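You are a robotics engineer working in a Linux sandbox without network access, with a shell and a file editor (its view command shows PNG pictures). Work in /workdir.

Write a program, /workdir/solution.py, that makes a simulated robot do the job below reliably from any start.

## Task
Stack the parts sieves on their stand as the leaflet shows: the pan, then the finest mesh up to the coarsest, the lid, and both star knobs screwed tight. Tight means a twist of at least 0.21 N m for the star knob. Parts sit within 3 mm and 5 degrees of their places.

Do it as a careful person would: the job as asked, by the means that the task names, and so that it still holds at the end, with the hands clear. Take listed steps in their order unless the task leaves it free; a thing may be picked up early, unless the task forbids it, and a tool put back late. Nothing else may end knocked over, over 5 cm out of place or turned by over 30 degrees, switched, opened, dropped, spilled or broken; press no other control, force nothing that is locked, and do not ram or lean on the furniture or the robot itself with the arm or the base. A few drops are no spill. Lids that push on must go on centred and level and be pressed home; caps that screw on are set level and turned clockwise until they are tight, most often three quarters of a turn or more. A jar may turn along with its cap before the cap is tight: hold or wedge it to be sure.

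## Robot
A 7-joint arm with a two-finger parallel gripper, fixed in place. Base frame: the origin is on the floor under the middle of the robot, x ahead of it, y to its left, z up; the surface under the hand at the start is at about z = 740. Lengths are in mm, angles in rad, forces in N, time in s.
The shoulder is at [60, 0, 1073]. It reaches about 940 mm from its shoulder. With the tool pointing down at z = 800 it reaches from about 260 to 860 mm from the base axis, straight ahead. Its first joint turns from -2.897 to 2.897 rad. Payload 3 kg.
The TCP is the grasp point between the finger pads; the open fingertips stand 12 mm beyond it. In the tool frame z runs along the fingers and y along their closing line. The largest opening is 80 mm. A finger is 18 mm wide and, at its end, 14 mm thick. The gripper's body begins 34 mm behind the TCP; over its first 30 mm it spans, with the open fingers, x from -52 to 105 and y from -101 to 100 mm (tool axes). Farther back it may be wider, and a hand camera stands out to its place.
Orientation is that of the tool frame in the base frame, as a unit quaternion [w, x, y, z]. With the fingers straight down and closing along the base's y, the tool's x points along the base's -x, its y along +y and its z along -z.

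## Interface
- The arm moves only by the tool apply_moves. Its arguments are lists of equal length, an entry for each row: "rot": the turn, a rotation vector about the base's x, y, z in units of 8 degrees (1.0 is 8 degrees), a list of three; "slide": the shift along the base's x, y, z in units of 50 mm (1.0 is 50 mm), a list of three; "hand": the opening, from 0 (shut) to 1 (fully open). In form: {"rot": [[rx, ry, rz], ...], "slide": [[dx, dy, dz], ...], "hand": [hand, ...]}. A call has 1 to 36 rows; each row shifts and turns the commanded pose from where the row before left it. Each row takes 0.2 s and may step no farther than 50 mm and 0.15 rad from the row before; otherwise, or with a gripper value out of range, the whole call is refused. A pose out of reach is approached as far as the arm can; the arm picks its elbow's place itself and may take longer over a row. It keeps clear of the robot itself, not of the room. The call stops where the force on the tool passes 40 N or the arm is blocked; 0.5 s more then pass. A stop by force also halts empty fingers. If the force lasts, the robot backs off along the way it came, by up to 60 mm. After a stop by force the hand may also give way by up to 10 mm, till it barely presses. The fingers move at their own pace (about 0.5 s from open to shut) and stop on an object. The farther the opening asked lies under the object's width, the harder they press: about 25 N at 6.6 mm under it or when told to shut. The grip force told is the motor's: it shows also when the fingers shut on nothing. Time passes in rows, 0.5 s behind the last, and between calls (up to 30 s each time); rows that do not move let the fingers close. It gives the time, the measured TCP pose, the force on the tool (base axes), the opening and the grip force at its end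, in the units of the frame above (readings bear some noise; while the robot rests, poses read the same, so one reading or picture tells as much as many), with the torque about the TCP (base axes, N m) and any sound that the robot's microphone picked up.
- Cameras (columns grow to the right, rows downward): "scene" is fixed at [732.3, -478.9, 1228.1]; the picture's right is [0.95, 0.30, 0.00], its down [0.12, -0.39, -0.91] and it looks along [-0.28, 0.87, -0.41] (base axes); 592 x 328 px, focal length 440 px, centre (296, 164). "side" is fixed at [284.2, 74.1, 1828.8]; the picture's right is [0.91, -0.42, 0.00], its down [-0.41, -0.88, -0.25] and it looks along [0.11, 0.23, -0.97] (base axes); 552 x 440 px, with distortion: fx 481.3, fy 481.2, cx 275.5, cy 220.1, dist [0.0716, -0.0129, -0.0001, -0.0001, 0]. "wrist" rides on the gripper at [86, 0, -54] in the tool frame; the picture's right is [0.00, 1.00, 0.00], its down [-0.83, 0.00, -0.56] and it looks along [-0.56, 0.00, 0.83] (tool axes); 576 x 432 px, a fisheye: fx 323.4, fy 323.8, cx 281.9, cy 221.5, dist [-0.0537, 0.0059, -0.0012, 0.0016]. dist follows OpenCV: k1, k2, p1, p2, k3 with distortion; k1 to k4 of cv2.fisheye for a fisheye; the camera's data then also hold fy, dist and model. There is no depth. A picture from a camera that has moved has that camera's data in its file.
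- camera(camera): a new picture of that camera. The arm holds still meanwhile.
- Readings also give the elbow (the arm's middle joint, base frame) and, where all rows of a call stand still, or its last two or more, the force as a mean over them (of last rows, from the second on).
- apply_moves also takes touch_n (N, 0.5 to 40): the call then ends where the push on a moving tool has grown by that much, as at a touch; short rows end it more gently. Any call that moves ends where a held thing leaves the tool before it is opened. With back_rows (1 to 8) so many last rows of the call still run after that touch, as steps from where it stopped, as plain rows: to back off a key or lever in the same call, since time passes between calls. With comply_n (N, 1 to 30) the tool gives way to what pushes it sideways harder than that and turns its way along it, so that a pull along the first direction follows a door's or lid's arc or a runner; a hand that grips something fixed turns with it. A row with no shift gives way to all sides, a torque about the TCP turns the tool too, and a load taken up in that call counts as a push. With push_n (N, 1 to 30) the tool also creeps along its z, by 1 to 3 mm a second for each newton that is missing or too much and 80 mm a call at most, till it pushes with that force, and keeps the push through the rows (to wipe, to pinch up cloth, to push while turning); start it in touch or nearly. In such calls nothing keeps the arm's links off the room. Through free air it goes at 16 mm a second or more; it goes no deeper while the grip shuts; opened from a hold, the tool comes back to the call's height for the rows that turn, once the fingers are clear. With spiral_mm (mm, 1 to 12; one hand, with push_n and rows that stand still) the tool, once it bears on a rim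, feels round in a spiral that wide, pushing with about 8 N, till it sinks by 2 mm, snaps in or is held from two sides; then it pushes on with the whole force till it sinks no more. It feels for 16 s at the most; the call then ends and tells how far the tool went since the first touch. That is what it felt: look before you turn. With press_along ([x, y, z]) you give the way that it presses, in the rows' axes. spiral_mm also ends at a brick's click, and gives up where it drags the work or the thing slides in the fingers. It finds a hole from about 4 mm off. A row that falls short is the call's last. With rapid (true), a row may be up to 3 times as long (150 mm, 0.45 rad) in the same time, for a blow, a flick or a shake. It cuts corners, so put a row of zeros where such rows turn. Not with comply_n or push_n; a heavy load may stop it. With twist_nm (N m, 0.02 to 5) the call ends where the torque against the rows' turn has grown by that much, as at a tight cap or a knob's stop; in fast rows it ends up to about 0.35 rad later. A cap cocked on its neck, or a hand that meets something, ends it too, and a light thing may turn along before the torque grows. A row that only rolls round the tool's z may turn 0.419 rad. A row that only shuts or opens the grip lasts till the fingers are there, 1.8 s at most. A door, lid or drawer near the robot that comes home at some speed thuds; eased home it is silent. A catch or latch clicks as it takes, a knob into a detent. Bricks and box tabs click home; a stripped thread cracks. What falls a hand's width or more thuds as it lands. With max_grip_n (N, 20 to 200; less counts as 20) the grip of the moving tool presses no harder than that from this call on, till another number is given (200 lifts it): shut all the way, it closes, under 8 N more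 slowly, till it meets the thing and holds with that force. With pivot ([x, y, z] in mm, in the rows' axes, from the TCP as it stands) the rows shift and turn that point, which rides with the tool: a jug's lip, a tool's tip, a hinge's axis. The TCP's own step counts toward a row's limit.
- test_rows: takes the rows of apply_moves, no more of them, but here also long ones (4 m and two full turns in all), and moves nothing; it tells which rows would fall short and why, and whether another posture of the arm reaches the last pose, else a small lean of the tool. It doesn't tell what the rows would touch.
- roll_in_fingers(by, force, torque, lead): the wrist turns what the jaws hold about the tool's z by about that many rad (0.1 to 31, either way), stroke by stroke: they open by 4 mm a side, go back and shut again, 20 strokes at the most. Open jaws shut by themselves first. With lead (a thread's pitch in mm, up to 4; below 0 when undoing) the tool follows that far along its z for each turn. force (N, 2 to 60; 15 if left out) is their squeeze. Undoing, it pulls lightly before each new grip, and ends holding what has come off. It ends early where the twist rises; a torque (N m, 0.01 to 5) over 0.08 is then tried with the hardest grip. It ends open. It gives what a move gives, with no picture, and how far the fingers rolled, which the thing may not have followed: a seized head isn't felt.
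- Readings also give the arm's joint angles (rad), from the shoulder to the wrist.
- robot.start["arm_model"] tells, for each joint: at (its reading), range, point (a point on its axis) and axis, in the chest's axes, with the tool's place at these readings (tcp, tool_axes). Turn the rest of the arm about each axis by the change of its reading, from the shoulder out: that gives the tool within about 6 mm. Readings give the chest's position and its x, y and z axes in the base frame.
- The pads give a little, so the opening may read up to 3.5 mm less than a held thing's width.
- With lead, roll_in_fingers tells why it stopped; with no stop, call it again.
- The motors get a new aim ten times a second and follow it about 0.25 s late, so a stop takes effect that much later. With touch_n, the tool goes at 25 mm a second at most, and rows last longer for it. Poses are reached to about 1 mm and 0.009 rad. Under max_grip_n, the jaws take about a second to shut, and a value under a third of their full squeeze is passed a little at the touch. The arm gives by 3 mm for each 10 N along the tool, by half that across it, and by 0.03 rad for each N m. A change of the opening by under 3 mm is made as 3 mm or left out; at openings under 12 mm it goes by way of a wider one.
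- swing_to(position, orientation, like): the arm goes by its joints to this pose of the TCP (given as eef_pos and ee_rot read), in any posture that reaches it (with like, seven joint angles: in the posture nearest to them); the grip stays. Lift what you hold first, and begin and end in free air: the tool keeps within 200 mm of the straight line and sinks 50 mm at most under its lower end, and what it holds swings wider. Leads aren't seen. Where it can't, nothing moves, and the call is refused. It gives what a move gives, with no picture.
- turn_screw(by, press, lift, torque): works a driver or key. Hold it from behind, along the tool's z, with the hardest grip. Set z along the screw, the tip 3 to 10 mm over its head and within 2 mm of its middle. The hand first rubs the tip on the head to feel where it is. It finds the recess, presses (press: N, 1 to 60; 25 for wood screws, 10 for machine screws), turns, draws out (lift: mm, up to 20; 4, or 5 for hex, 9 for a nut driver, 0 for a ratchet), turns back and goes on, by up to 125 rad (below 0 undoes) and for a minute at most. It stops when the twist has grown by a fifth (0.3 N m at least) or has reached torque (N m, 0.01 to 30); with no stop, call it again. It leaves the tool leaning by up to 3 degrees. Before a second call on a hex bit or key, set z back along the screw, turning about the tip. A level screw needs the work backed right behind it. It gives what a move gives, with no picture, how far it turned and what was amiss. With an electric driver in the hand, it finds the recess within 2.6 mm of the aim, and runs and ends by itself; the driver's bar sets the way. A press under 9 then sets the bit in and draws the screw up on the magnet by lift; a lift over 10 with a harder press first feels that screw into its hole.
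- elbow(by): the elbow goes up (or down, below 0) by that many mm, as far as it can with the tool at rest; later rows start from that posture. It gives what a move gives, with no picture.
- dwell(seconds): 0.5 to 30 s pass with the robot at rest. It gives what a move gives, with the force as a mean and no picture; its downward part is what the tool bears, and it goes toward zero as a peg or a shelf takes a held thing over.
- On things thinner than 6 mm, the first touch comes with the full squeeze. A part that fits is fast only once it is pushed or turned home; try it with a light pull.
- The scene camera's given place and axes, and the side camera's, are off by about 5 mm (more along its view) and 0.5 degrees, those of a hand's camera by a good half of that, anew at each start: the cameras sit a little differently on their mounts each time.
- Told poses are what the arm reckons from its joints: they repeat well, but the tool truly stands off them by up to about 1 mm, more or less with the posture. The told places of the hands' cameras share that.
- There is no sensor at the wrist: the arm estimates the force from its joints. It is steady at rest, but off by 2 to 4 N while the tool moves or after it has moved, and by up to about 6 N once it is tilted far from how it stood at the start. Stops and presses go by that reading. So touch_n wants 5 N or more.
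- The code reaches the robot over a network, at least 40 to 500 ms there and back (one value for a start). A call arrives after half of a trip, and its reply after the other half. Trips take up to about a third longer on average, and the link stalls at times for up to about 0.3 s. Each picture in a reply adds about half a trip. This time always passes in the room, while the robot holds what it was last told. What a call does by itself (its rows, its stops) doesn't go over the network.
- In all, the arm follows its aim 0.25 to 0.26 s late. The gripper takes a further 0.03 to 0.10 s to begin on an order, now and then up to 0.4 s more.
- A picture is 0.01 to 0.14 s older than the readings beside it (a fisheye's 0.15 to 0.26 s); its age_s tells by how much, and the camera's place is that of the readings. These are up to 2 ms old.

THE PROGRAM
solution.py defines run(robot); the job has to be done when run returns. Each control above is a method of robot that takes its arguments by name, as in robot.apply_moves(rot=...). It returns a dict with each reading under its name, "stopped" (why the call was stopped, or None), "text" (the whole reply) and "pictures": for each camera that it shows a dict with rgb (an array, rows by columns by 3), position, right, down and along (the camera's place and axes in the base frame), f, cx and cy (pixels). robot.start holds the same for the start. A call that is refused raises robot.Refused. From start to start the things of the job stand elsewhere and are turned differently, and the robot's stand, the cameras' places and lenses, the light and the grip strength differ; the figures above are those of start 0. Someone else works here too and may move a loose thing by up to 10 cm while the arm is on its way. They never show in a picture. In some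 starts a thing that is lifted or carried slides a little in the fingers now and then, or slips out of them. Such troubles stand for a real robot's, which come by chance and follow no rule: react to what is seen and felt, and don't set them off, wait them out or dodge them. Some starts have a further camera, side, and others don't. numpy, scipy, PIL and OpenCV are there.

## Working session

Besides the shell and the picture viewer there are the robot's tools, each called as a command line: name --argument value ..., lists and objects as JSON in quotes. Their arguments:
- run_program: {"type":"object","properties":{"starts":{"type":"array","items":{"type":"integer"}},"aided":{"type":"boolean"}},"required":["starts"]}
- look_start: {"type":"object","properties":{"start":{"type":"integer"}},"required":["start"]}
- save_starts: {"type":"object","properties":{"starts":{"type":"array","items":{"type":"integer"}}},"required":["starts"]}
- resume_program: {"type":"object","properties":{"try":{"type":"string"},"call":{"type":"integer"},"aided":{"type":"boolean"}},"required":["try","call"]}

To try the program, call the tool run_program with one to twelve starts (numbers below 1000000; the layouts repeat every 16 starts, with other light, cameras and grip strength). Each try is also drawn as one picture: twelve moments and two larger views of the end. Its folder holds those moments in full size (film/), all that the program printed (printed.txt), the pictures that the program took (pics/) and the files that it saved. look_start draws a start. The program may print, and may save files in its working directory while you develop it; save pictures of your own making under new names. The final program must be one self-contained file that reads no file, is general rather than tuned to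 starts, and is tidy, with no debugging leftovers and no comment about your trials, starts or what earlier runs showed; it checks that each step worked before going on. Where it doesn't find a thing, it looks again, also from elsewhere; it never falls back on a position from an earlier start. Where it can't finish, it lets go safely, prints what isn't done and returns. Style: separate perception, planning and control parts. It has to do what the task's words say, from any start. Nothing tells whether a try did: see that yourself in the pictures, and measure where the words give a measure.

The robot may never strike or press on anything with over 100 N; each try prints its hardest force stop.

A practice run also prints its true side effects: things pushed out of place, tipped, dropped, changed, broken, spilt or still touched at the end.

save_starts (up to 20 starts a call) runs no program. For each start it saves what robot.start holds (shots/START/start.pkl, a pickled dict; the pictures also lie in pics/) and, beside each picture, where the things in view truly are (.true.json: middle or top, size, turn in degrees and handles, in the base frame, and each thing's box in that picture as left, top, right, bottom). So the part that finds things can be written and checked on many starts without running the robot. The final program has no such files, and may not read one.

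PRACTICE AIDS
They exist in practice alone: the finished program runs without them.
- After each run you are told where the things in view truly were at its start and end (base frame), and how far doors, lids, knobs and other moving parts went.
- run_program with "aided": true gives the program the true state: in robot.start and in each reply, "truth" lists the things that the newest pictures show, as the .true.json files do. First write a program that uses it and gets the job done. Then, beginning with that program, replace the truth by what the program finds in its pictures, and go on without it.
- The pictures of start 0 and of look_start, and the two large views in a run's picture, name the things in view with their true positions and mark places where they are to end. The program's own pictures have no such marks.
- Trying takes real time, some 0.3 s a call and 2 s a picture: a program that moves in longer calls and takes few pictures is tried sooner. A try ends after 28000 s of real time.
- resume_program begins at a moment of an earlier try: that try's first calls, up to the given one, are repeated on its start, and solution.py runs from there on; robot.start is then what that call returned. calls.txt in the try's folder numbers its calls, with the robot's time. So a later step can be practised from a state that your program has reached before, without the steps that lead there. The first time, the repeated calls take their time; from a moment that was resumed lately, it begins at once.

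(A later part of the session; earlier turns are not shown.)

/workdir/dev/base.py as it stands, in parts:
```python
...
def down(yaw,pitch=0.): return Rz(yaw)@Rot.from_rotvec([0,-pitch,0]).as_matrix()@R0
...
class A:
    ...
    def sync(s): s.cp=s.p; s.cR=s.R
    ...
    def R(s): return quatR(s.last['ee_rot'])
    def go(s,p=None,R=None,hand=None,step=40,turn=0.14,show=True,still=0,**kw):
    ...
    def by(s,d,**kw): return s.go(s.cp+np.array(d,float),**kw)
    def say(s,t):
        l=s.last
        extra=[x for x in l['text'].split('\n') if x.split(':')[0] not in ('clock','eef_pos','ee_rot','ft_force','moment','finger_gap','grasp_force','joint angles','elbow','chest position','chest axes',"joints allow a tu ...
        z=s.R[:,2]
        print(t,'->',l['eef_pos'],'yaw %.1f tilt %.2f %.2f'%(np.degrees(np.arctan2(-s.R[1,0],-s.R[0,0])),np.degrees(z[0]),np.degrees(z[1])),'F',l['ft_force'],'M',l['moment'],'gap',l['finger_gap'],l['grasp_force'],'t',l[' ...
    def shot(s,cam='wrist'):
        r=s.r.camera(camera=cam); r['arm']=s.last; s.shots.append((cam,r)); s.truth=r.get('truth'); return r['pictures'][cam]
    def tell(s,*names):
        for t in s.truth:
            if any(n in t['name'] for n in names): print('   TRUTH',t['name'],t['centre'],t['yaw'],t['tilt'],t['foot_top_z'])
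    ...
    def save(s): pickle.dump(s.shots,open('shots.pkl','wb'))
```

```bash
cd /workdir; ls; ls dev runs shots tmp; cat dev/base.py; cat dev/vis0.py
```

```text
dev
pics
runs
shots
solution.py
start0
tmp
dev:
base.py
ex1.py
ex10.py
ex2.py
ex3.py
ex4.py
ex5.py
ex6.py
ex7.py
ex8.py
ex9.py
m1.py
m2.py
mos.py
vis0.py

runs:
002_start0
003_start0
004_start0
005_start0
006_start0
007_start0
008_start0
009_start0
009_start1
009_start13
009_start16
009_start2
009_start5
009_start7
009_start9
010_start0
011_start0
012_start0
013_start0

shots:
0
1
10
11
12
13
14
15
2
3
4
5
6
7
8
9

tmp:
a.png
b.png
cal0.npy
scene_0.png
scene_1.png
side_0.png
side_1.png
wrist_0.png
wrist_1.png
import numpy as np, json, pickle
from scipy.spatial.transform import Rotation as Rot
R0=np.diag([-1.,1,-1]); rad=np.radians
def Rz(a): return Rot.from_rotvec([0,0,a]).as_matrix()
def down(yaw,pitch=0.): return Rz(yaw)@Rot.from_rotvec([0,-pitch,0]).as_matrix()@R0
def quatR(q): return Rot.from_quat([q[1],q[2],q[3],q[0]]).as_matrix()
class A:
    def __init__(s,robot,hand=1.0):
        s.r=robot; s.last=robot.start; s.hand=hand; s.shots=[]; s.sync()
    def sync(s): s.cp=s.p; s.cR=s.R
    @property
    def p(s): return np.array(s.last['eef_pos'],float)
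    @property
    def R(s): return quatR(s.last['ee_rot'])
    def go(s,p=None,R=None,hand=None,step=40,turn=0.14,show=True,still=0,**kw):
        p=s.cp if p is None else np.array(p,float); R=s.cR if R is None else R
        if hand is not None: s.hand=hand
        d=p-s.cp; w=Rot.from_matrix(R@s.cR.T).as_rotvec()
        n=max(1,int(np.ceil(max(np.linalg.norm(d)/step,np.linalg.norm(w)/turn))))
        rot=[list(w/n/np.radians(8))]*n+[[0,0,0]]*still; sl=[list(d/n/50)]*n+[[0,0,0]]*still
        s.cp,s.cR=p,R
        for i in range(0,len(rot),36):
            s.last=s.r.apply_moves(rot=rot[i:i+36],slide=sl[i:i+36],hand=[s.hand]*len(rot[i:i+36]),**kw)
            if s.last['stopped']: s.sync(); break
        if show: s.say('go %s'%np.round(p,1))
        return s.last
    def by(s,d,**kw): return s.go(s.cp+np.array(d,float),**kw)
    def say(s,t):
        l=s.last
        extra=[x for x in l['text'].split('\n') if x.split(':')[0] not in ('clock','eef_pos','ee_rot','ft_force','moment','finger_gap','grasp_force','joint angles','elbow','chest position','chest axes',"joints allow a turn about the tool's z of")]
        z=s.R[:,2]
        print(t,'->',l['eef_pos'],'yaw %.1f tilt %.2f %.2f'%(np.degrees(np.arctan2(-s.R[1,0],-s.R[0,0])),np.degrees(z[0]),np.degrees(z[1])),'F',l['ft_force'],'M',l['moment'],'gap',l['finger_gap'],l['grasp_force'],'t',l['clock'],(l['stopped'] or '')[:60],[e[:300] for e in extra if not e.startswith('mean force') and e!=l['stopped']] or '')
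    def shot(s,cam='wrist'):
        r=s.r.camera(camera=cam); r['arm']=s.last; s.shots.append((cam,r)); s.truth=r.get('truth'); return r['pictures'][cam]
    def tell(s,*names):
        for t in s.truth:
            if any(n in t['name'] for n in names): print('   TRUTH',t['name'],t['centre'],t['yaw'],t['tilt'],t['foot_top_z'])
    def cam_at(s,target,dist,yaw,pitch=0.):
        R=down(yaw,pitch); along=R@np.array([-0.5625,0,0.8268])
        c=np.array(target,float)-dist*along
        return c-R@np.array([86,0,-54.]),R
    def save(s): pickle.dump(s.shots,open('shots.pkl','wb'))
import numpy as np, cv2, pickle
from scipy.spatial.transform import Rotation as Rot
from scipy.optimize import least_squares
from scipy.ndimage import map_coordinates, gaussian_filter1d
class V:
    def __init__(s,pic):
        s.pic=pic; s.img=pic['rgb'].astype(np.float32); s.pos0=np.array(pic['position'],float)
        A=np.array([pic['right'],pic['down'],pic['along']],float); u,_,vt=np.linalg.svd(A); s.A0=u@vt
        s.f=np.array([pic['f'],pic.get('fy',pic['f'])]); s.c=np.array([pic['cx'],pic['cy']]); s.k=pic.get('dist'); s.model=pic.get('model')
        s.fix(np.zeros(6))
    def fix(s,c):
        s.pos=s.pos0+s.A0.T@c[:3]; s.A=Rot.from_rotvec(np.array(c[3:6])/100).as_matrix().T@s.A0; return s
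    def proj(s,P):
        q=(np.asarray(P,float)-s.pos)@s.A.T
        if s.model=='fisheye':
            r=np.hypot(q[...,0],q[...,1])+1e-9; t=np.arctan2(r,q[...,2]); t2=t*t
            td=t*(1+t2*(s.k[0]+t2*(s.k[1]+t2*(s.k[2]+t2*s.k[3]))))
            return q[...,:2]*(td/r)[...,None]*s.f+s.c
        return q[...,:2]/q[...,2:]*s.f+s.c
    def sample(s,uv):
        return np.stack([map_coordinates(s.img[...,c],[uv[...,1],uv[...,0]],order=1,mode='nearest') for c in range(3)],-1)
def find(v,P,T,reach):
    uv=v.proj(P); t=v.proj(P+0.1*T)-uv; t/=np.linalg.norm(t,axis=1,keepdims=True); n=np.c_[-t[:,1],t[:,0]]
    o=np.arange(-reach-2,reach+2.01,0.25)
    prof=sum(v.sample(uv[:,None]+n[:,None]*o[None,:,None]+k*t[:,None]) for k in (-1,0,1))/3
    g=np.linalg.norm(gaussian_filter1d(prof,2.5,axis=1,order=1),axis=2)*4
    gg=g[:,8:-8]; i=gg.argmax(1)+8; r=np.arange(len(i))
    a,b,c=g[r,i-1],g[r,i],g[r,i+1]; d=np.clip(0.5*(a-c)/(a-2*b+c-1e-9),-1,1)
    ok=(b>=a)&(b>=c)&(b>5)&(uv[:,0]>5)&(uv[:,0]<570)&(uv[:,1]>5)&(uv[:,1]<426)
    return uv+n*(o[i]+d*0.25)[:,None],n,ok
def circ(c,r,n=72,a0=0,a1=2*np.pi):
    a=np.linspace(a0,a1,n,endpoint=False); return np.array(c)+np.c_[r*np.cos(a),r*np.sin(a),0*a],np.c_[-np.sin(a),np.cos(a),0*a]
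def line(a,b,n=20):
    a=np.array(a,float);b=np.array(b,float);s=(np.arange(n)+.5)/n
    return a+s[:,None]*(b-a),np.tile((b-a)/np.linalg.norm(b-a),(n,1))
def crop(v,c,half,zoom,curves=(),col=(255,255,0)):
    uv=v.proj(np.array(c,float)); x0,y0=int(uv[0]-half[0]),int(uv[1]-half[1])
    M=np.array([[zoom,0,-x0*zoom],[0,zoom,-y0*zoom]],float)
    im=cv2.warpAffine(v.pic['rgb'][...,::-1].copy(),M,(2*half[0]*zoom,2*half[1]*zoom),flags=cv2.INTER_CUBIC)
    for P in curves:
        for p in (v.proj(P)-[x0,y0])*zoom: cv2.circle(im,(int(round(p[0])),int(round(p[1]))),1,col,-1)
    return im
def load(run): return [V(r['pictures'][c]) for c,r in pickle.load(open(f'/workdir/runs/{run}/shots.pkl','rb'))]
```

```bash
cd /workdir; cat dev/ex10.py; cat dev/m1.py; cat dev/m2.py; cat dev/mos.py; cat runs/013_start0/printed.txt; ls runs/013_start0 runs/013_start0/pics
```

```text
def run(robot):
    a=A(robot,0.55); side=np.array([1,-1,0])/2**.5
    Q1=a.p.copy(); R1=a.R.copy()
    a.by([0,0,60],step=10); a.go(R=down(rad(59)))
    K=np.array([452.5,554,0])
    a.go(K+[0,0,980]); a.go(K+[0,0,800],still=1); a.go(K+[0,0,755],step=15); a.go(hand=0,still=2)
    a.go(K+[0,0,960],step=48)
    Q=np.array([380.0,461.0,0])
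    a.go(Q+[0,0,960],down(rad(130))); a.go(Q+[0,0,940],down(rad(220)),still=1); a.shot(); a.tell('knob','stand')
    if a.last['finger_gap']<5: return
    a.go(Q+[0,0,928],step=5); a.go(Q+[0,0,918],step=1,touch_n=6); a.shot(); a.tell('knob')
    a.last=robot.apply_moves(rot=[[0,0,-1.0]]*30,slide=[[0,0,0]]*30,hand=[0]*30,push_n=5,twist_nm=0.2); a.say('turn'); a.sync()
    a.by([0,0,6],step=1,touch_n=6); a.shot(); a.tell('knob','stand')
    a.save()
import sys; sys.path.insert(0,'dev')
from vis0 import *; from mos import mosaic
vs=load('003_start0')
def model(x,v,only=None):
    cx,cy,yaw,L,W,zt,rod,ztop,ro,zr,ri,rt=x
    Rm=Rot.from_rotvec([0,0,yaw/100]).as_matrix(); o=np.array([cx,cy,0]); cam=(v.pos-o)@Rm
    E=[]
    cs=[(L,W),(-L,W),(-L,-W),(L,-W)]
    for i in range(4):
        a,b=np.array(cs[i]),np.array(cs[(i+1)%4]); nrm=(a+b)/2; 
        front=(cam[:2]-nrm)@nrm>0
        z=740 if front else zt
        E.append(line([*a,z],[*b,z],20))
    E.append(circ([0,0,zr],ro,40)); E.append(circ([0,0,zr],ri,40))
    for s in (1,-1):
        c=np.array([s*rod,0]); d=cam[:2]-c; az=np.arctan2(d[1],d[0]); be=np.arccos(4/np.linalg.norm(d))
        for sg in (1,-1):
            e=c+rt*np.array([np.cos(az+sg*be),np.sin(az+sg*be)])
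            E.append(line([*e,898],[*e,907],4)); E.append(line([*e,760],[*e,890],10))
        E.append(circ([*c,ztop],rt-0.5,5,az+np.pi-0.5,az+np.pi+0.75))
    P=np.vstack([e[0] for e in E])@Rm.T+o; T=np.vstack([e[1] for e in E])@Rm.T
    return P,T
np.set_printoptions(suppress=True,linewidth=200); x=np.r_[433.5,406.3,-78.54,100,70,752,78,909.5,58.5,759,53,4,4.4,-1.3,-3.9,-.84,.12,-.27]
use=vs[:11]
for it,reach in enumerate([2,2,2,1.5,1.5]):
    obs=[]
    for v in use:
        v.fix(x[12:]); obs.append(find(v,*model(x[:12],v),reach))
    free=[0,1,2,12,13,14,15,16,17] if it<2 else list(range(18))
    def res(y):
        xx=x.copy(); xx[free]=y
        return np.concatenate([(((v.fix(xx[12:]).proj(model(xx[:12],v)[0])-q)*n).sum(1))[ok] for v,(q,n,ok) in zip(use,obs)])
    s=least_squares(res,x[free],loss='cauchy',f_scale=0.5); x[free]=s.x
    print(np.round(x,2),len(s.fun),np.median(abs(s.fun)))
np.save('tmp/cal0.npy',x[12:])
mosaic([crop(v.fix(x[12:]),[435,407,790],(170,110),3,[model(x[:12],v)[0]]) for v in (use[0],use[10])],'tmp/a.png',2)
import sys; sys.path.insert(0,'dev')
from vis0 import *; from mos import mosaic
np.set_printoptions(suppress=True,linewidth=200)
vs=load('003_start0'); cal=np.load('tmp/cal0.npy')
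for v in vs: v.fix(cal)
def fit(model,x,use,sched):
    x=np.array(x,float); off=np.zeros((len(use),2))
    for it,(reach,free) in enumerate(sched):
        obs=[find(v,*model(x,v),reach) for v in use]
        free=list(free)
        def res(y):
            xx=x.copy(); xx[free]=y
            return np.concatenate([(((v.proj(model(xx,v)[0])-q)*n).sum(1))[ok] for v,(q,n,ok) in zip(use,obs)])
        s=least_squares(res,x[free],loss='cauchy',f_scale=0.5); x[free]=s.x
    print(np.round(x,2),len(s.fun),np.median(abs(s.fun)))
    return x
def sieve(x,v):
    cx,cy,zt,ro,ri,zb=x; c=np.array([cx,cy,0]); d=v.pos-c; az=np.arctan2(d[1],d[0])
    E=[circ(c+[0,0,zt],ro),circ(c+[0,0,zt],ri)]
    if np.hypot(*d[:2])>80: E.append(circ(c+[0,0,zb],ro,16,az-.6,az+.6))
    return np.vstack([e[0] for e in E]),np.vstack([e[1] for e in E])
use=vs[15:19]
x=fit(sieve,[687,230.5,779,56,52,746],use,[(4,[0,1]),(3,[0,1,2])]+[(2,range(6))]*3)
ims=[crop(v,[688,231,765],(130,110),3,[sieve(x,v)[0]]) for v in (use[0],use[3])]
def lid(x,v):
    cx,cy,yaw,zd,rd,zb,L,W,hx,hr,zh,rh=x
    Rm=Rot.from_rotvec([0,0,yaw/100]).as_matrix(); o=np.array([cx,cy,0]); cam=(v.pos-o)@Rm
    E=[circ([0,0,zd],rd,24,.5,np.pi-.5),circ([0,0,zd],rd,24,np.pi+.5,2*np.pi-.5),circ([hx,0,zb],hr,12),circ([-hx,0,zb],hr,12),circ([0,0,zh],rh,24)]
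    for s in (1,-1):
        E+=[line([s*L,-W,zb],[s*L,W,zb],8),line([s*20,W,zb],[s*L,W,zb],16),line([s*20,-W,zb],[s*L,-W,zb],16)]
    return np.vstack([e[0] for e in E])@Rm.T+o,np.vstack([e[1] for e in E])@Rm.T
use=vs[11:15]
x=fit(lid,[283,664.5,-92.5,751,56,760,92,14,78,5,783,14],use,[(4,[0,1,2]),(3,[0,1,2])]+[(3,range(12))]*2+[(1.5,range(12))]*3)
ims+=[crop(v,[284,665,760],(130,110),3,[lid(x,v)[0]]) for v in (use[2],use[3])]
mosaic(ims,'tmp/a.png',2)
def knob(x,v):
    cx,cy,z,ro,ri=x; E=[circ([cx,cy,z],ro,24),circ([cx,cy,z],ri,24)]
    return np.vstack([e[0] for e in E]),np.vstack([e[1] for e in E])
use=vs[19:22]
x=fit(knob,[670,95.5,758,7.5,4],use,[(4,[0,1]),(3,[0,1,2])]+[(2,range(5))]*3)
mosaic([crop(v,[670,96,752],(50,45),5,[knob(x,v)[0],circ([x[0],x[1],758],14.5,36)[0],circ([x[0],x[1],758],12,36)[0]]) for v in use],'tmp/b.png',3)
import sys, cv2, numpy as np
def mosaic(files,out,cols=2,scale=1.0,rot=False):
    ims=[cv2.imread(f) if isinstance(f,str) else f for f in files]
    if rot: ims=[i[::-1,::-1] for i in ims]
    ims=[cv2.resize(i,None,fx=scale,fy=scale,interpolation=cv2.INTER_CUBIC if scale>1 else cv2.INTER_AREA) for i in ims]
    H=max(i.shape[0] for i in ims);W=max(i.shape[1] for i in ims)
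    ims=[cv2.copyMakeBorder(i,0,H-i.shape[0],0,W-i.shape[1],cv2.BORDER_CONSTANT) for i in ims]
    while len(ims)%cols: ims.append(np.zeros_like(ims[0]))
    cv2.imwrite(out,np.vstack([np.hstack(ims[r:r+cols]) for r in range(0,len(ims),cols)]))
if __name__=='__main__':
    mosaic(sys.argv[4:],sys.argv[1],int(sys.argv[2]),float(sys.argv[3]))
go [489.2 351.5 977.7] -> [489.0, 351.4, 977.8] yaw -35.0 tilt 0.83 0.34 F [0.0, -0.2, -1.1] M [0.04, -0.01, 0.11] gap 42.8 0.1 t 402.0  
go [489.2 351.5 977.7] -> [489.3, 351.3, 977.9] yaw 59.3 tilt 0.37 -0.19 F [-0.4, 1.9, 0.3] M [-0.28, -0.14, 0.04] gap 42.8 0.1 t 405.0  
go [452.5 554.  980. ] -> [452.9, 554.6, 980.2] yaw 59.2 tilt 0.21 -0.14 F [0.5, -0.2, 0.2] M [0.02, -0.07, 0.06] gap 42.8 0.0 t 406.9  
go [452.5 554.  800. ] -> [452.4, 554.1, 800.2] yaw 59.2 tilt 0.26 0.01 F [0.0, -0.9, 0.2] M [0.0, -0.1, 0.07] gap 42.8 0.0 t 408.8  
go [452.5 554.  755. ] -> [452.5, 554.1, 754.8] yaw 59.2 tilt 0.26 0.01 F [0.4, 0.7, 0.6] M [-0.09, -0.12, -0.01] gap 42.8 0.2 t 410.1  
go [452.5 554.  755. ] -> [452.6, 554.0, 754.8] yaw 59.1 tilt 0.26 0.01 F [0.5, 0.4, 0.8] M [-0.07, -0.11, 0.02] gap 27.6 24.9 t 411.5  
go [452.5 554.  960. ] -> [453.0, 554.1, 960.0] yaw 59.2 tilt 0.16 -0.04 F [2.1, 1.0, -1.9] M [-0.18, 0.14, 0.01] gap 27.6 24.9 t 413.1  
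go [380. 461. 960.] -> [380.0, 461.0, 960.0] yaw 129.8 tilt 0.05 0.10 F [-0.4, 1.9, -0.8] M [-0.16, -0.1, 0.11] gap 27.6 24.1 t 415.5  
go [380. 461. 940.] -> [379.2, 461.9, 939.7] yaw -139.8 tilt 0.11 0.04 F [-0.2, -0.5, -1.1] M [0.01, -0.19, 0.01] gap 27.6 25.0 t 418.9  
   TRUTH star knob [380.0, 462.0, 932.0] -140.0 1 [923.0, 941.0]
   TRUTH star knob [490.0, 352.0, 911.0] -35.0 0 [902.0, 920.0]
   TRUTH sieve stand [435.0, 406.0, 825.0] -45.0 0 [740.0, 909.0]
go [380. 461. 928.] -> [379.9, 462.4, 935.5] yaw -139.6 tilt 0.24 0.33 F [-1.5, -3.1, 14.7] M [0.09, 0.12, 0.07] gap 27.6 24.8 t 420.2  
go [380. 461. 918.] -> [380.2, 462.5, 935.9] yaw -139.6 tilt 0.27 0.59 F [0.9, 1.1, 4.3] M [-0.16, -0.01, 0.03] gap 27.6 24.9 t 421.6 stopped in row 4: the force on the tool changed by as much a 
   TRUTH star knob [380.0, 463.0, 928.0] -139.0 1 [919.0, 938.0]
   TRUTH star knob [490.0, 352.0, 911.0] -35.0 0 [902.0, 920.0]
turn -> [380.7, 460.0, 924.9] yaw -20.3 tilt -0.02 -0.11 F [0.4, -5.4, 4.0] M [-0.04, -0.03, -0.01] gap 27.6 25.0 t 429.4  
go [380.7 460.  930.9] -> [380.7, 460.0, 924.9] yaw -20.5 tilt -0.02 -0.11 F [1.0, -2.8, 1.6] M [0.02, 0.01, 0.01] gap 27.6 25.4 t 430.4 stopped in row 2: the force on the tool changed by as much a 
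   TRUTH star knob [380.0, 460.0, 917.0] -20.0 0 [908.0, 926.0]
   TRUTH star knob [490.0, 352.0, 911.0] -35.0 0 [902.0, 920.0]
   TRUTH sieve stand [435.0, 406.0, 825.0] -45.0 0 [740.0, 909.0]
runs/013_start0:
calls.txt
film
film.png
pics
printed.txt
shots.pkl
solution.py

runs/013_start0/pics:
266_wrist.json
266_wrist.png
276_wrist.json
276_wrist.png
280_wrist.json
280_wrist.png
283_wrist.json
283_wrist.png
```

View /workdir/runs/013_start0/film.png

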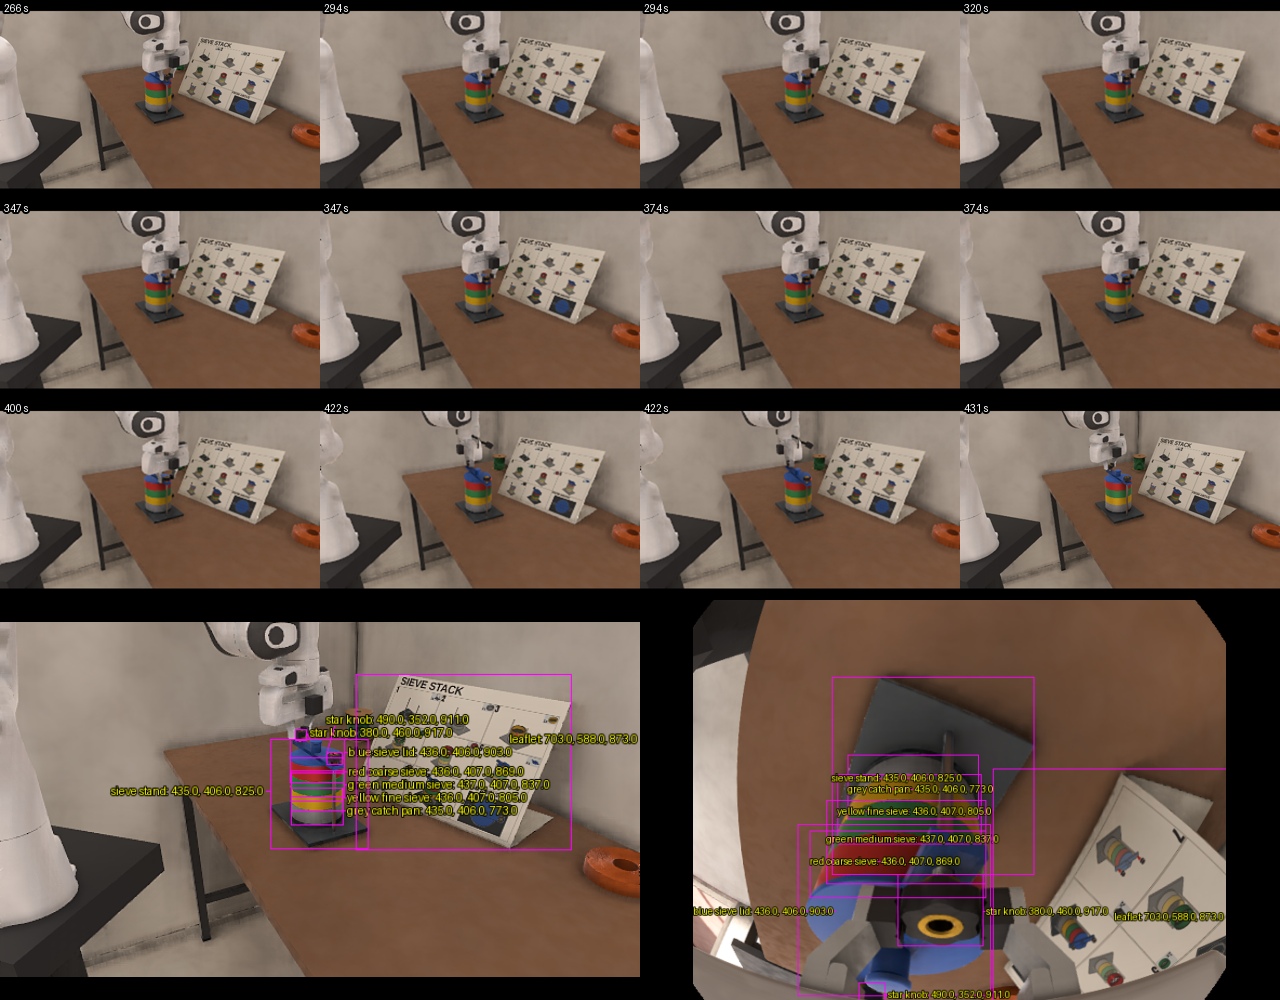

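```bash
cd /workdir; tail -30 runs/013_start0/calls.txt; python dev/mos.py tmp/a.png 2 1.3 runs/013_start0/pics/*.png; ls runs/013_start0/film
```

```text
209 264.4 s apply_moves
210 264.5 s camera
211 266.1 s apply_moves
212 266.2 s camera
213 294.2 s roll_in_fingers
214 294.3 s camera
215 320.4 s roll_in_fingers
216 320.5 s camera
217 346.9 s roll_in_fingers
218 347.0 s camera
219 373.9 s roll_in_fingers
220 374.0 s camera
221 400.1 s roll_in_fingers
222 400.2 s camera
223 402.0 s apply_moves
224 405.0 s apply_moves
225 406.9 s apply_moves
226 408.8 s apply_moves
227 410.1 s apply_moves
228 411.5 s apply_moves
229 413.1 s apply_moves
230 415.5 s apply_moves
231 418.9 s apply_moves
232 418.9 s camera
233 420.2 s apply_moves
234 421.6 s apply_moves
235 421.6 s camera
236 429.4 s apply_moves
237 430.4 s apply_moves
238 430.5 s camera
00_266s.png
01_294s.png
02_294s.png
03_320s.png
04_347s.png
05_347s.png
06_374s.png
07_374s.png
08_400s.png
09_422s.png
10_422s.png
11_431s.png
```

View /workdir/tmp/a.png

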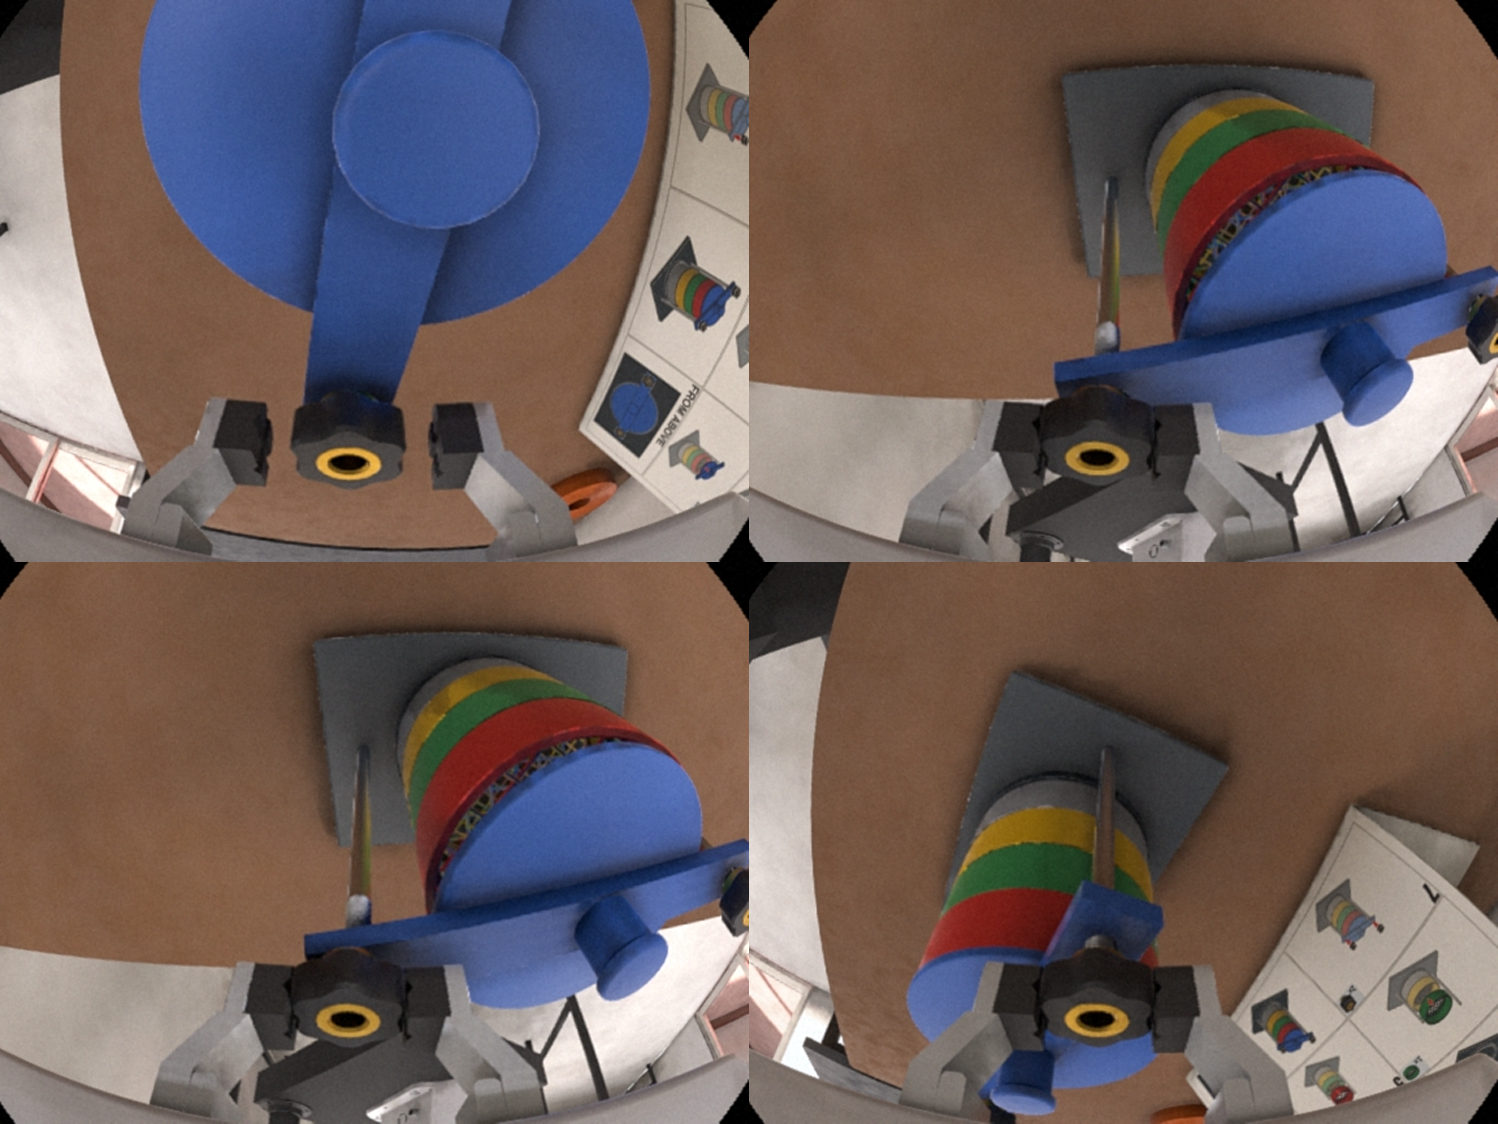

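```bash
cd /workdir; cat > dev/ex11.py <<'E'
def run(robot):
    a=A(robot,0.0)
    for i in range(4):
        a.last=robot.roll_in_fingers(by=10,force=20,torque=0.35,lead=1.25); a.say('roll'); print(a.last['text'][-400:]); a.sync(); a.shot(); a.tell('knob','stand','lid')
        if a.last['fingers rolled']<9: break
    a.hand=0.55
    a.save()
E
cat dev/base.py dev/ex11.py > solution.py
```

```text
(no output)
```

resume_program --try "013_start0" --call 237 --aided true

```text
start 0: the program ran to its end; ended at 598 s after 8 calls; force stops 0; side effects: none; picture: runs/014_start0/film.png
truly, at the start (base frame, mm): grey catch pan middle [504.0, 171.0, 759.0], turned -83.0 degrees; yellow fine sieve middle [103.0, 611.0, 759.0], turned -41.0 degrees; green medium sieve middle [688.0, 231.0, 759.0], turned 24.0 degrees; red coarse sieve middle [228.0, 487.0, 759.0], turned 122.0 degrees; blue sieve lid middle [284.0, 665.0, 761.0], turned -53.0 degrees; star knob middle [453.0, 554.0, 749.0], turned 59.0 degrees; star knob middle [671.0, 96.0, 749.0], turned 30.0 degrees; sieve stand middle [435.0, 407.0, 825.0], turned -45.0 degrees; leaflet middle [703.0, 588.0, 873.0], turned -30.0 degrees
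truly, at the end (base frame, mm): grey catch pan middle [435.0, 406.0, 774.0], turned -59.0 degrees; yellow fine sieve middle [435.0, 407.0, 806.0], turned -78.0 degrees; green medium sieve middle [436.0, 407.0, 838.0], turned 51.0 degrees; red coarse sieve middle [435.0, 408.0, 870.0], turned 99.0 degrees; blue sieve lid middle [434.0, 407.0, 904.0], turned -46.0 degrees; star knob middle [380.0, 461.0, 910.0], turned 70.0 degrees; star knob middle [489.0, 352.0, 911.0], turned -35.0 degrees; sieve stand middle [435.0, 406.0, 825.0], turned -45.0 degrees; leaflet middle [703.0, 588.0, 873.0], turned -30.0 degrees
0.18, 0.07] gap 42.6 0.1 t 502.7  ['fingers rolled: 10.001', 'strokes: 5']
1.5, 923.3]
ee_rot: [0.011, -0.652, 0.758, 0.007]
ft_force: [-1.2, 0.3, 0.4]
mean force: [-0.64, 0.14, 0.13]
moment: [0.04, -0.18, 0.07]
finger_gap: 42.6
grasp_force: 0.1
joint angles: [0.49, 0.262, 0.475, 2.183, -0.171, 0.709, -0.339]
elbow: [176.9, 104.8, 1358.9]
chest position: [-0.0, -0.1, 1073.1]
chest axes: [[1.0, 0.0, 0.0], [0.0, 1.0, 0.0], [0.0, 0.0, 1.0]]
fingers rolled: 10.001
strokes: 5
   TRUTH blue sieve lid [435.0, 407.0, 903.0] -46.0 0 [882.0, 925.0]
   TRUTH star knob [380.0, 461.0, 913.0] 82.0 0 [904.0, 923.0]
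   TRUTH star knob [489.0, 352.0, 911.0] -35.0 0 [902.0, 920.0]
   TRUTH sieve stand [435.0, 406.0, 825.0] -45.0 0 [740.0, 909.0]
roll -> [380.5, 460.9, 921.1] yaw 48.3 tilt 1.66 1.62 F [0.1, 1.0, 0.0] M [-0.06, -0.08, 0.04] gap 42.6 0.1 t 540.9  ['fingers rolled: 10.001', 'strokes: 5']
 460.9, 921.1]
ee_rot: [0.019, -0.409, 0.912, 0.007]
ft_force: [0.1, 1.0, 0.0]
mean force: [0.06, 1.03, 0.09]
moment: [-0.06, -0.08, 0.04]
finger_gap: 42.6
grasp_force: 0.1
joint angles: [0.567, 0.251, 0.4, 2.199, -0.166, 0.679, 0.237]
elbow: [171.0, 109.0, 1359.9]
chest position: [-0.0, -0.1, 1073.1]
chest axes: [[1.0, 0.0, 0.0], [0.0, 1.0, 0.0], [0.0, 0.0, 1.0]]
fingers rolled: 10.001
strokes: 5
   TRUTH blue sieve lid [435.0, 407.0, 903.0] -46.0 0 [882.0, 925.0]
   TRUTH star knob [380.0, 461.0, 911.0] -132.0 0 [902.0, 921.0]
   TRUTH star knob [489.0, 352.0, 911.0] -35.0 0 [902.0, 920.0]
   TRUTH sieve stand [435.0, 406.0, 825.0] -45.0 0 [740.0, 909.0]
roll -> [380.3, 461.6, 919.2] yaw 105.5 tilt 0.33 1.19 F [-0.5, -1.2, -0.2] M [0.12, -0.05, -0.04] gap 42.4 0.0 t 598.2 the twist at the wrist rose to the torque asked for ['fingers rolled: 9.128', 'strokes: 7', 'stopped: the twist at the wrist rose to the torque asked for']
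, -1.2, -0.2]
mean force: [-0.64, -1.01, -0.12]
moment: [0.12, -0.05, -0.04]
finger_gap: 42.4
grasp_force: 0.0
joint angles: [0.422, 0.283, 0.546, 2.182, -0.215, 0.71, -0.731]
elbow: [184.9, 102.9, 1357.3]
chest position: [-0.0, -0.1, 1073.1]
chest axes: [[1.0, 0.0, 0.0], [0.0, 1.0, 0.0], [0.0, 0.0, 1.0]]
fingers rolled: 9.128
strokes: 7
stopped: the twist at the wrist rose to the torque asked for
   TRUTH blue sieve lid [434.0, 407.0, 904.0] -46.0 0 [881.0, 926.0]
   TRUTH star knob [380.0, 461.0, 910.0] 70.0 0 [901.0, 919.0]
   TRUTH star knob [489.0, 352.0, 911.0] -35.0 0 [902.0, 920.0]
   TRUTH sieve stand [435.0, 406.0, 825.0] -45.0 0 [740.0, 909.0]
```

```bash
cd /workdir; tail -12 runs/014_start0/calls.txt; cat > dev/ex12.py <<'E'
def yaw_of(R): return np.degrees(np.arctan2(-R[1,0],-R[0,0]))
def probe(a,name,n=14,st=4):
    for i in range(n):
        a.last=a.r.apply_moves(rot=[[0,0,-st/8]]+[[0,0,0]]*2,slide=[[0,0,0]]*3,hand=[0]*3); a.sync() if a.last['stopped'] else None
        print(name,i,'yaw %.1f'%yaw_of(a.R),a.last['moment'],a.last['ft_force'],a.last['finger_gap'],a.last['grasp_force'],a.last['stopped'])
        if i%3==2 or abs(a.last['moment'][2])>0.5: a.shot(); a.tell('knob','stand','lid')
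        if abs(a.last['moment'][2])>0.5: break
    a.sync()
def run(robot):
    a=A(robot,0.55)
    a.by([0,0,50],step=10); a.go(R=down(rad(85)))
    Q=np.array([489.3,351.7,0]); a.go(Q+[0,0,970],still=1); a.go(Q+[0,0,918],step=10,still=1); a.go(hand=0,still=3); a.shot(); a.tell('knob','stand','lid')
    probe(a,'first',n=25,st=6)
    a.go(hand=0.55,still=2); a.by([0,0,50],step=10); a.shot(); a.tell('knob','stand','lid')
    y=[t['yaw'] for t in a.truth if 'knob' in t['name'] and t['centre'][0]<400][0]%60+60
    a.go(R=down(rad(y)))
    Q=np.array([380.2,461,0]); a.go(Q+[0,0,970],still=1); a.go(Q+[0,0,917],step=10,still=1); a.go(hand=0,still=3); a.shot(); a.tell('knob','stand','lid')
    probe(a,'second',n=20,st=3)
    a.go(hand=0.55,still=2); a.by([0,0,50],step=10); a.shot(); a.tell('knob','stand','lid')
    a.save()
E
cat dev/base.py dev/ex12.py > solution.py
```

```text
234 421.4 s apply_moves
235 421.5 s camera
236 424.9 s apply_moves
237 426.3 s apply_moves
238 464.4 s roll_in_fingers
239 464.5 s camera
240 502.7 s roll_in_fingers
241 502.8 s camera
242 540.9 s roll_in_fingers
243 541.0 s camera
244 598.2 s roll_in_fingers
245 598.2 s camera
```

resume_program --try "014_start0" --call 244 --aided true

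```text
start 0: the program ran to its end; ended at 672 s after 69 calls; force stops 0; side effects: none; picture: runs/015_start0/film.png
truly, at the start (base frame, mm): grey catch pan middle [504.0, 171.0, 759.0], turned -83.0 degrees; yellow fine sieve middle [103.0, 611.0, 759.0], turned -41.0 degrees; green medium sieve middle [688.0, 231.0, 759.0], turned 24.0 degrees; red coarse sieve middle [228.0, 487.0, 759.0], turned 122.0 degrees; blue sieve lid middle [284.0, 665.0, 761.0], turned -53.0 degrees; star knob middle [453.0, 554.0, 749.0], turned 59.0 degrees; star knob middle [671.0, 96.0, 749.0], turned 30.0 degrees; sieve stand middle [435.0, 407.0, 825.0], turned -45.0 degrees; leaflet middle [703.0, 588.0, 873.0], turned -30.0 degrees
truly, at the end (base frame, mm): grey catch pan middle [435.0, 406.0, 774.0], turned -59.0 degrees; yellow fine sieve middle [435.0, 407.0, 806.0], turned -78.0 degrees; green medium sieve middle [436.0, 407.0, 838.0], turned 51.0 degrees; red coarse sieve middle [435.0, 407.0, 870.0], turned 99.0 degrees; blue sieve lid middle [434.0, 406.0, 904.0], turned -46.0 degrees; star knob middle [380.0, 461.0, 910.0], turned 68.0 degrees; star knob middle [489.0, 352.0, 910.0], turned -174.0 degrees; sieve stand middle [435.0, 406.0, 825.0], turned -45.0 degrees; leaflet middle [703.0, 588.0, 873.0], turned -30.0 degrees

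   TRUTH star knob [489.0, 352.0, 910.0] -174.0 0 [901.0, 920.0]
   TRUTH sieve stand [435.0, 406.0, 825.0] -45.0 0 [740.0, 909.0]
second 3 yaw 58.7 [-0.01, -0.04, 0.42] [-0.2, 0.7, 0.9] 28.4 24.5 None
second 4 yaw 55.3 [-0.19, -0.2, 0.18] [0.7, 0.7, -0.7] 28.8 25.2 None
second 5 yaw 52.5 [-0.02, -0.11, 0.26] [-1.2, 0.3, 1.5] 28.8 25.6 None
   TRUTH blue sieve lid [434.0, 406.0, 904.0] -46.0 0 [882.0, 925.0]
   TRUTH star knob [380.0, 461.0, 910.0] 69.0 0 [901.0, 919.0]
   TRUTH star knob [489.0, 352.0, 910.0] -174.0 0 [901.0, 920.0]
   TRUTH sieve stand [435.0, 406.0, 825.0] -45.0 0 [740.0, 909.0]
second 6 yaw 49.3 [-0.08, -0.16, 0.3] [-0.6, -0.5, 1.5] 28.8 25.0 None
second 7 yaw 46.3 [-0.12, -0.02, 0.14] [0.6, -1.2, 1.3] 28.8 24.8 None
second 8 yaw 43.4 [-0.16, -0.01, 0.11] [-0.6, -0.3, 3.0] 28.6 25.0 None
   TRUTH blue sieve lid [434.0, 406.0, 904.0] -46.0 0 [882.0, 925.0]
   TRUTH star knob [380.0, 461.0, 910.0] 69.0 0 [901.0, 919.0]
   TRUTH star knob [489.0, 352.0, 910.0] -174.0 0 [901.0, 920.0]
   TRUTH sieve stand [435.0, 406.0, 825.0] -45.0 0 [740.0, 909.0]
second 9 yaw 40.2 [0.02, 0.21, 0.11] [0.9, -0.1, 1.4] 28.4 24.8 None
second 10 yaw 36.9 [0.05, 0.15, 0.12] [1.2, 0.0, -1.3] 28.0 25.1 None
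second 11 yaw 34.1 [-0.17, -0.19, 0.07] [0.5, 0.2, -0.4] 27.6 25.5 None
   TRUTH blue sieve lid [434.0, 406.0, 904.0] -46.0 0 [882.0, 925.0]
   TRUTH star knob [380.0, 461.0, 910.0] 69.0 0 [901.0, 919.0]
   TRUTH star knob [489.0, 352.0, 910.0] -174.0 0 [901.0, 920.0]
   TRUTH sieve stand [435.0, 406.0, 825.0] -45.0 0 [740.0, 909.0]
second 12 yaw 31.6 [0.19, -0.21, 0.42] [-1.2, -1.6, 2.1] 27.6 25.0 None
second 13 yaw 28.7 [-0.06, 0.03, 0.55] [0.6, 0.5, 0.1] 27.8 25.5 None
   TRUTH blue sieve lid [434.0, 406.0, 904.0] -46.0 0 [882.0, 925.0]
   TRUTH star knob [380.0, 461.0, 910.0] 68.0 0 [901.0, 919.0]
   TRUTH star knob [489.0, 352.0, 910.0] -174.0 0 [901.0, 920.0]
   TRUTH sieve stand [435.0, 406.0, 825.0] -45.0 0 [740.0, 909.0]
go [380.6 460.9 917.8] -> [380.6, 460.9, 917.8] yaw 28.1 tilt -0.08 -0.14 F [0.3, -0.9, -0.2] M [0.12, -0.02, 0.11] gap 43.8 0.0 t 670.0  
go [380.6 460.9 967.8] -> [380.3, 461.2, 967.9] yaw 28.1 tilt 0.03 -0.11 F [1.1, 0.1, 0.3] M [0.0, 0.06, -0.06] gap 43.8 0.1 t 671.6  
   TRUTH blue sieve lid [434.0, 406.0, 904.0] -46.0 0 [882.0, 925.0]
   TRUTH star knob [380.0, 461.0, 910.0] 68.0 0 [901.0, 919.0]
   TRUTH star knob [489.0, 352.0, 910.0] -174.0 0 [901.0, 920.0]
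   TRUTH sieve stand [435.0, 406.0, 825.0] -45.0 0 [740.0, 909.0]
```

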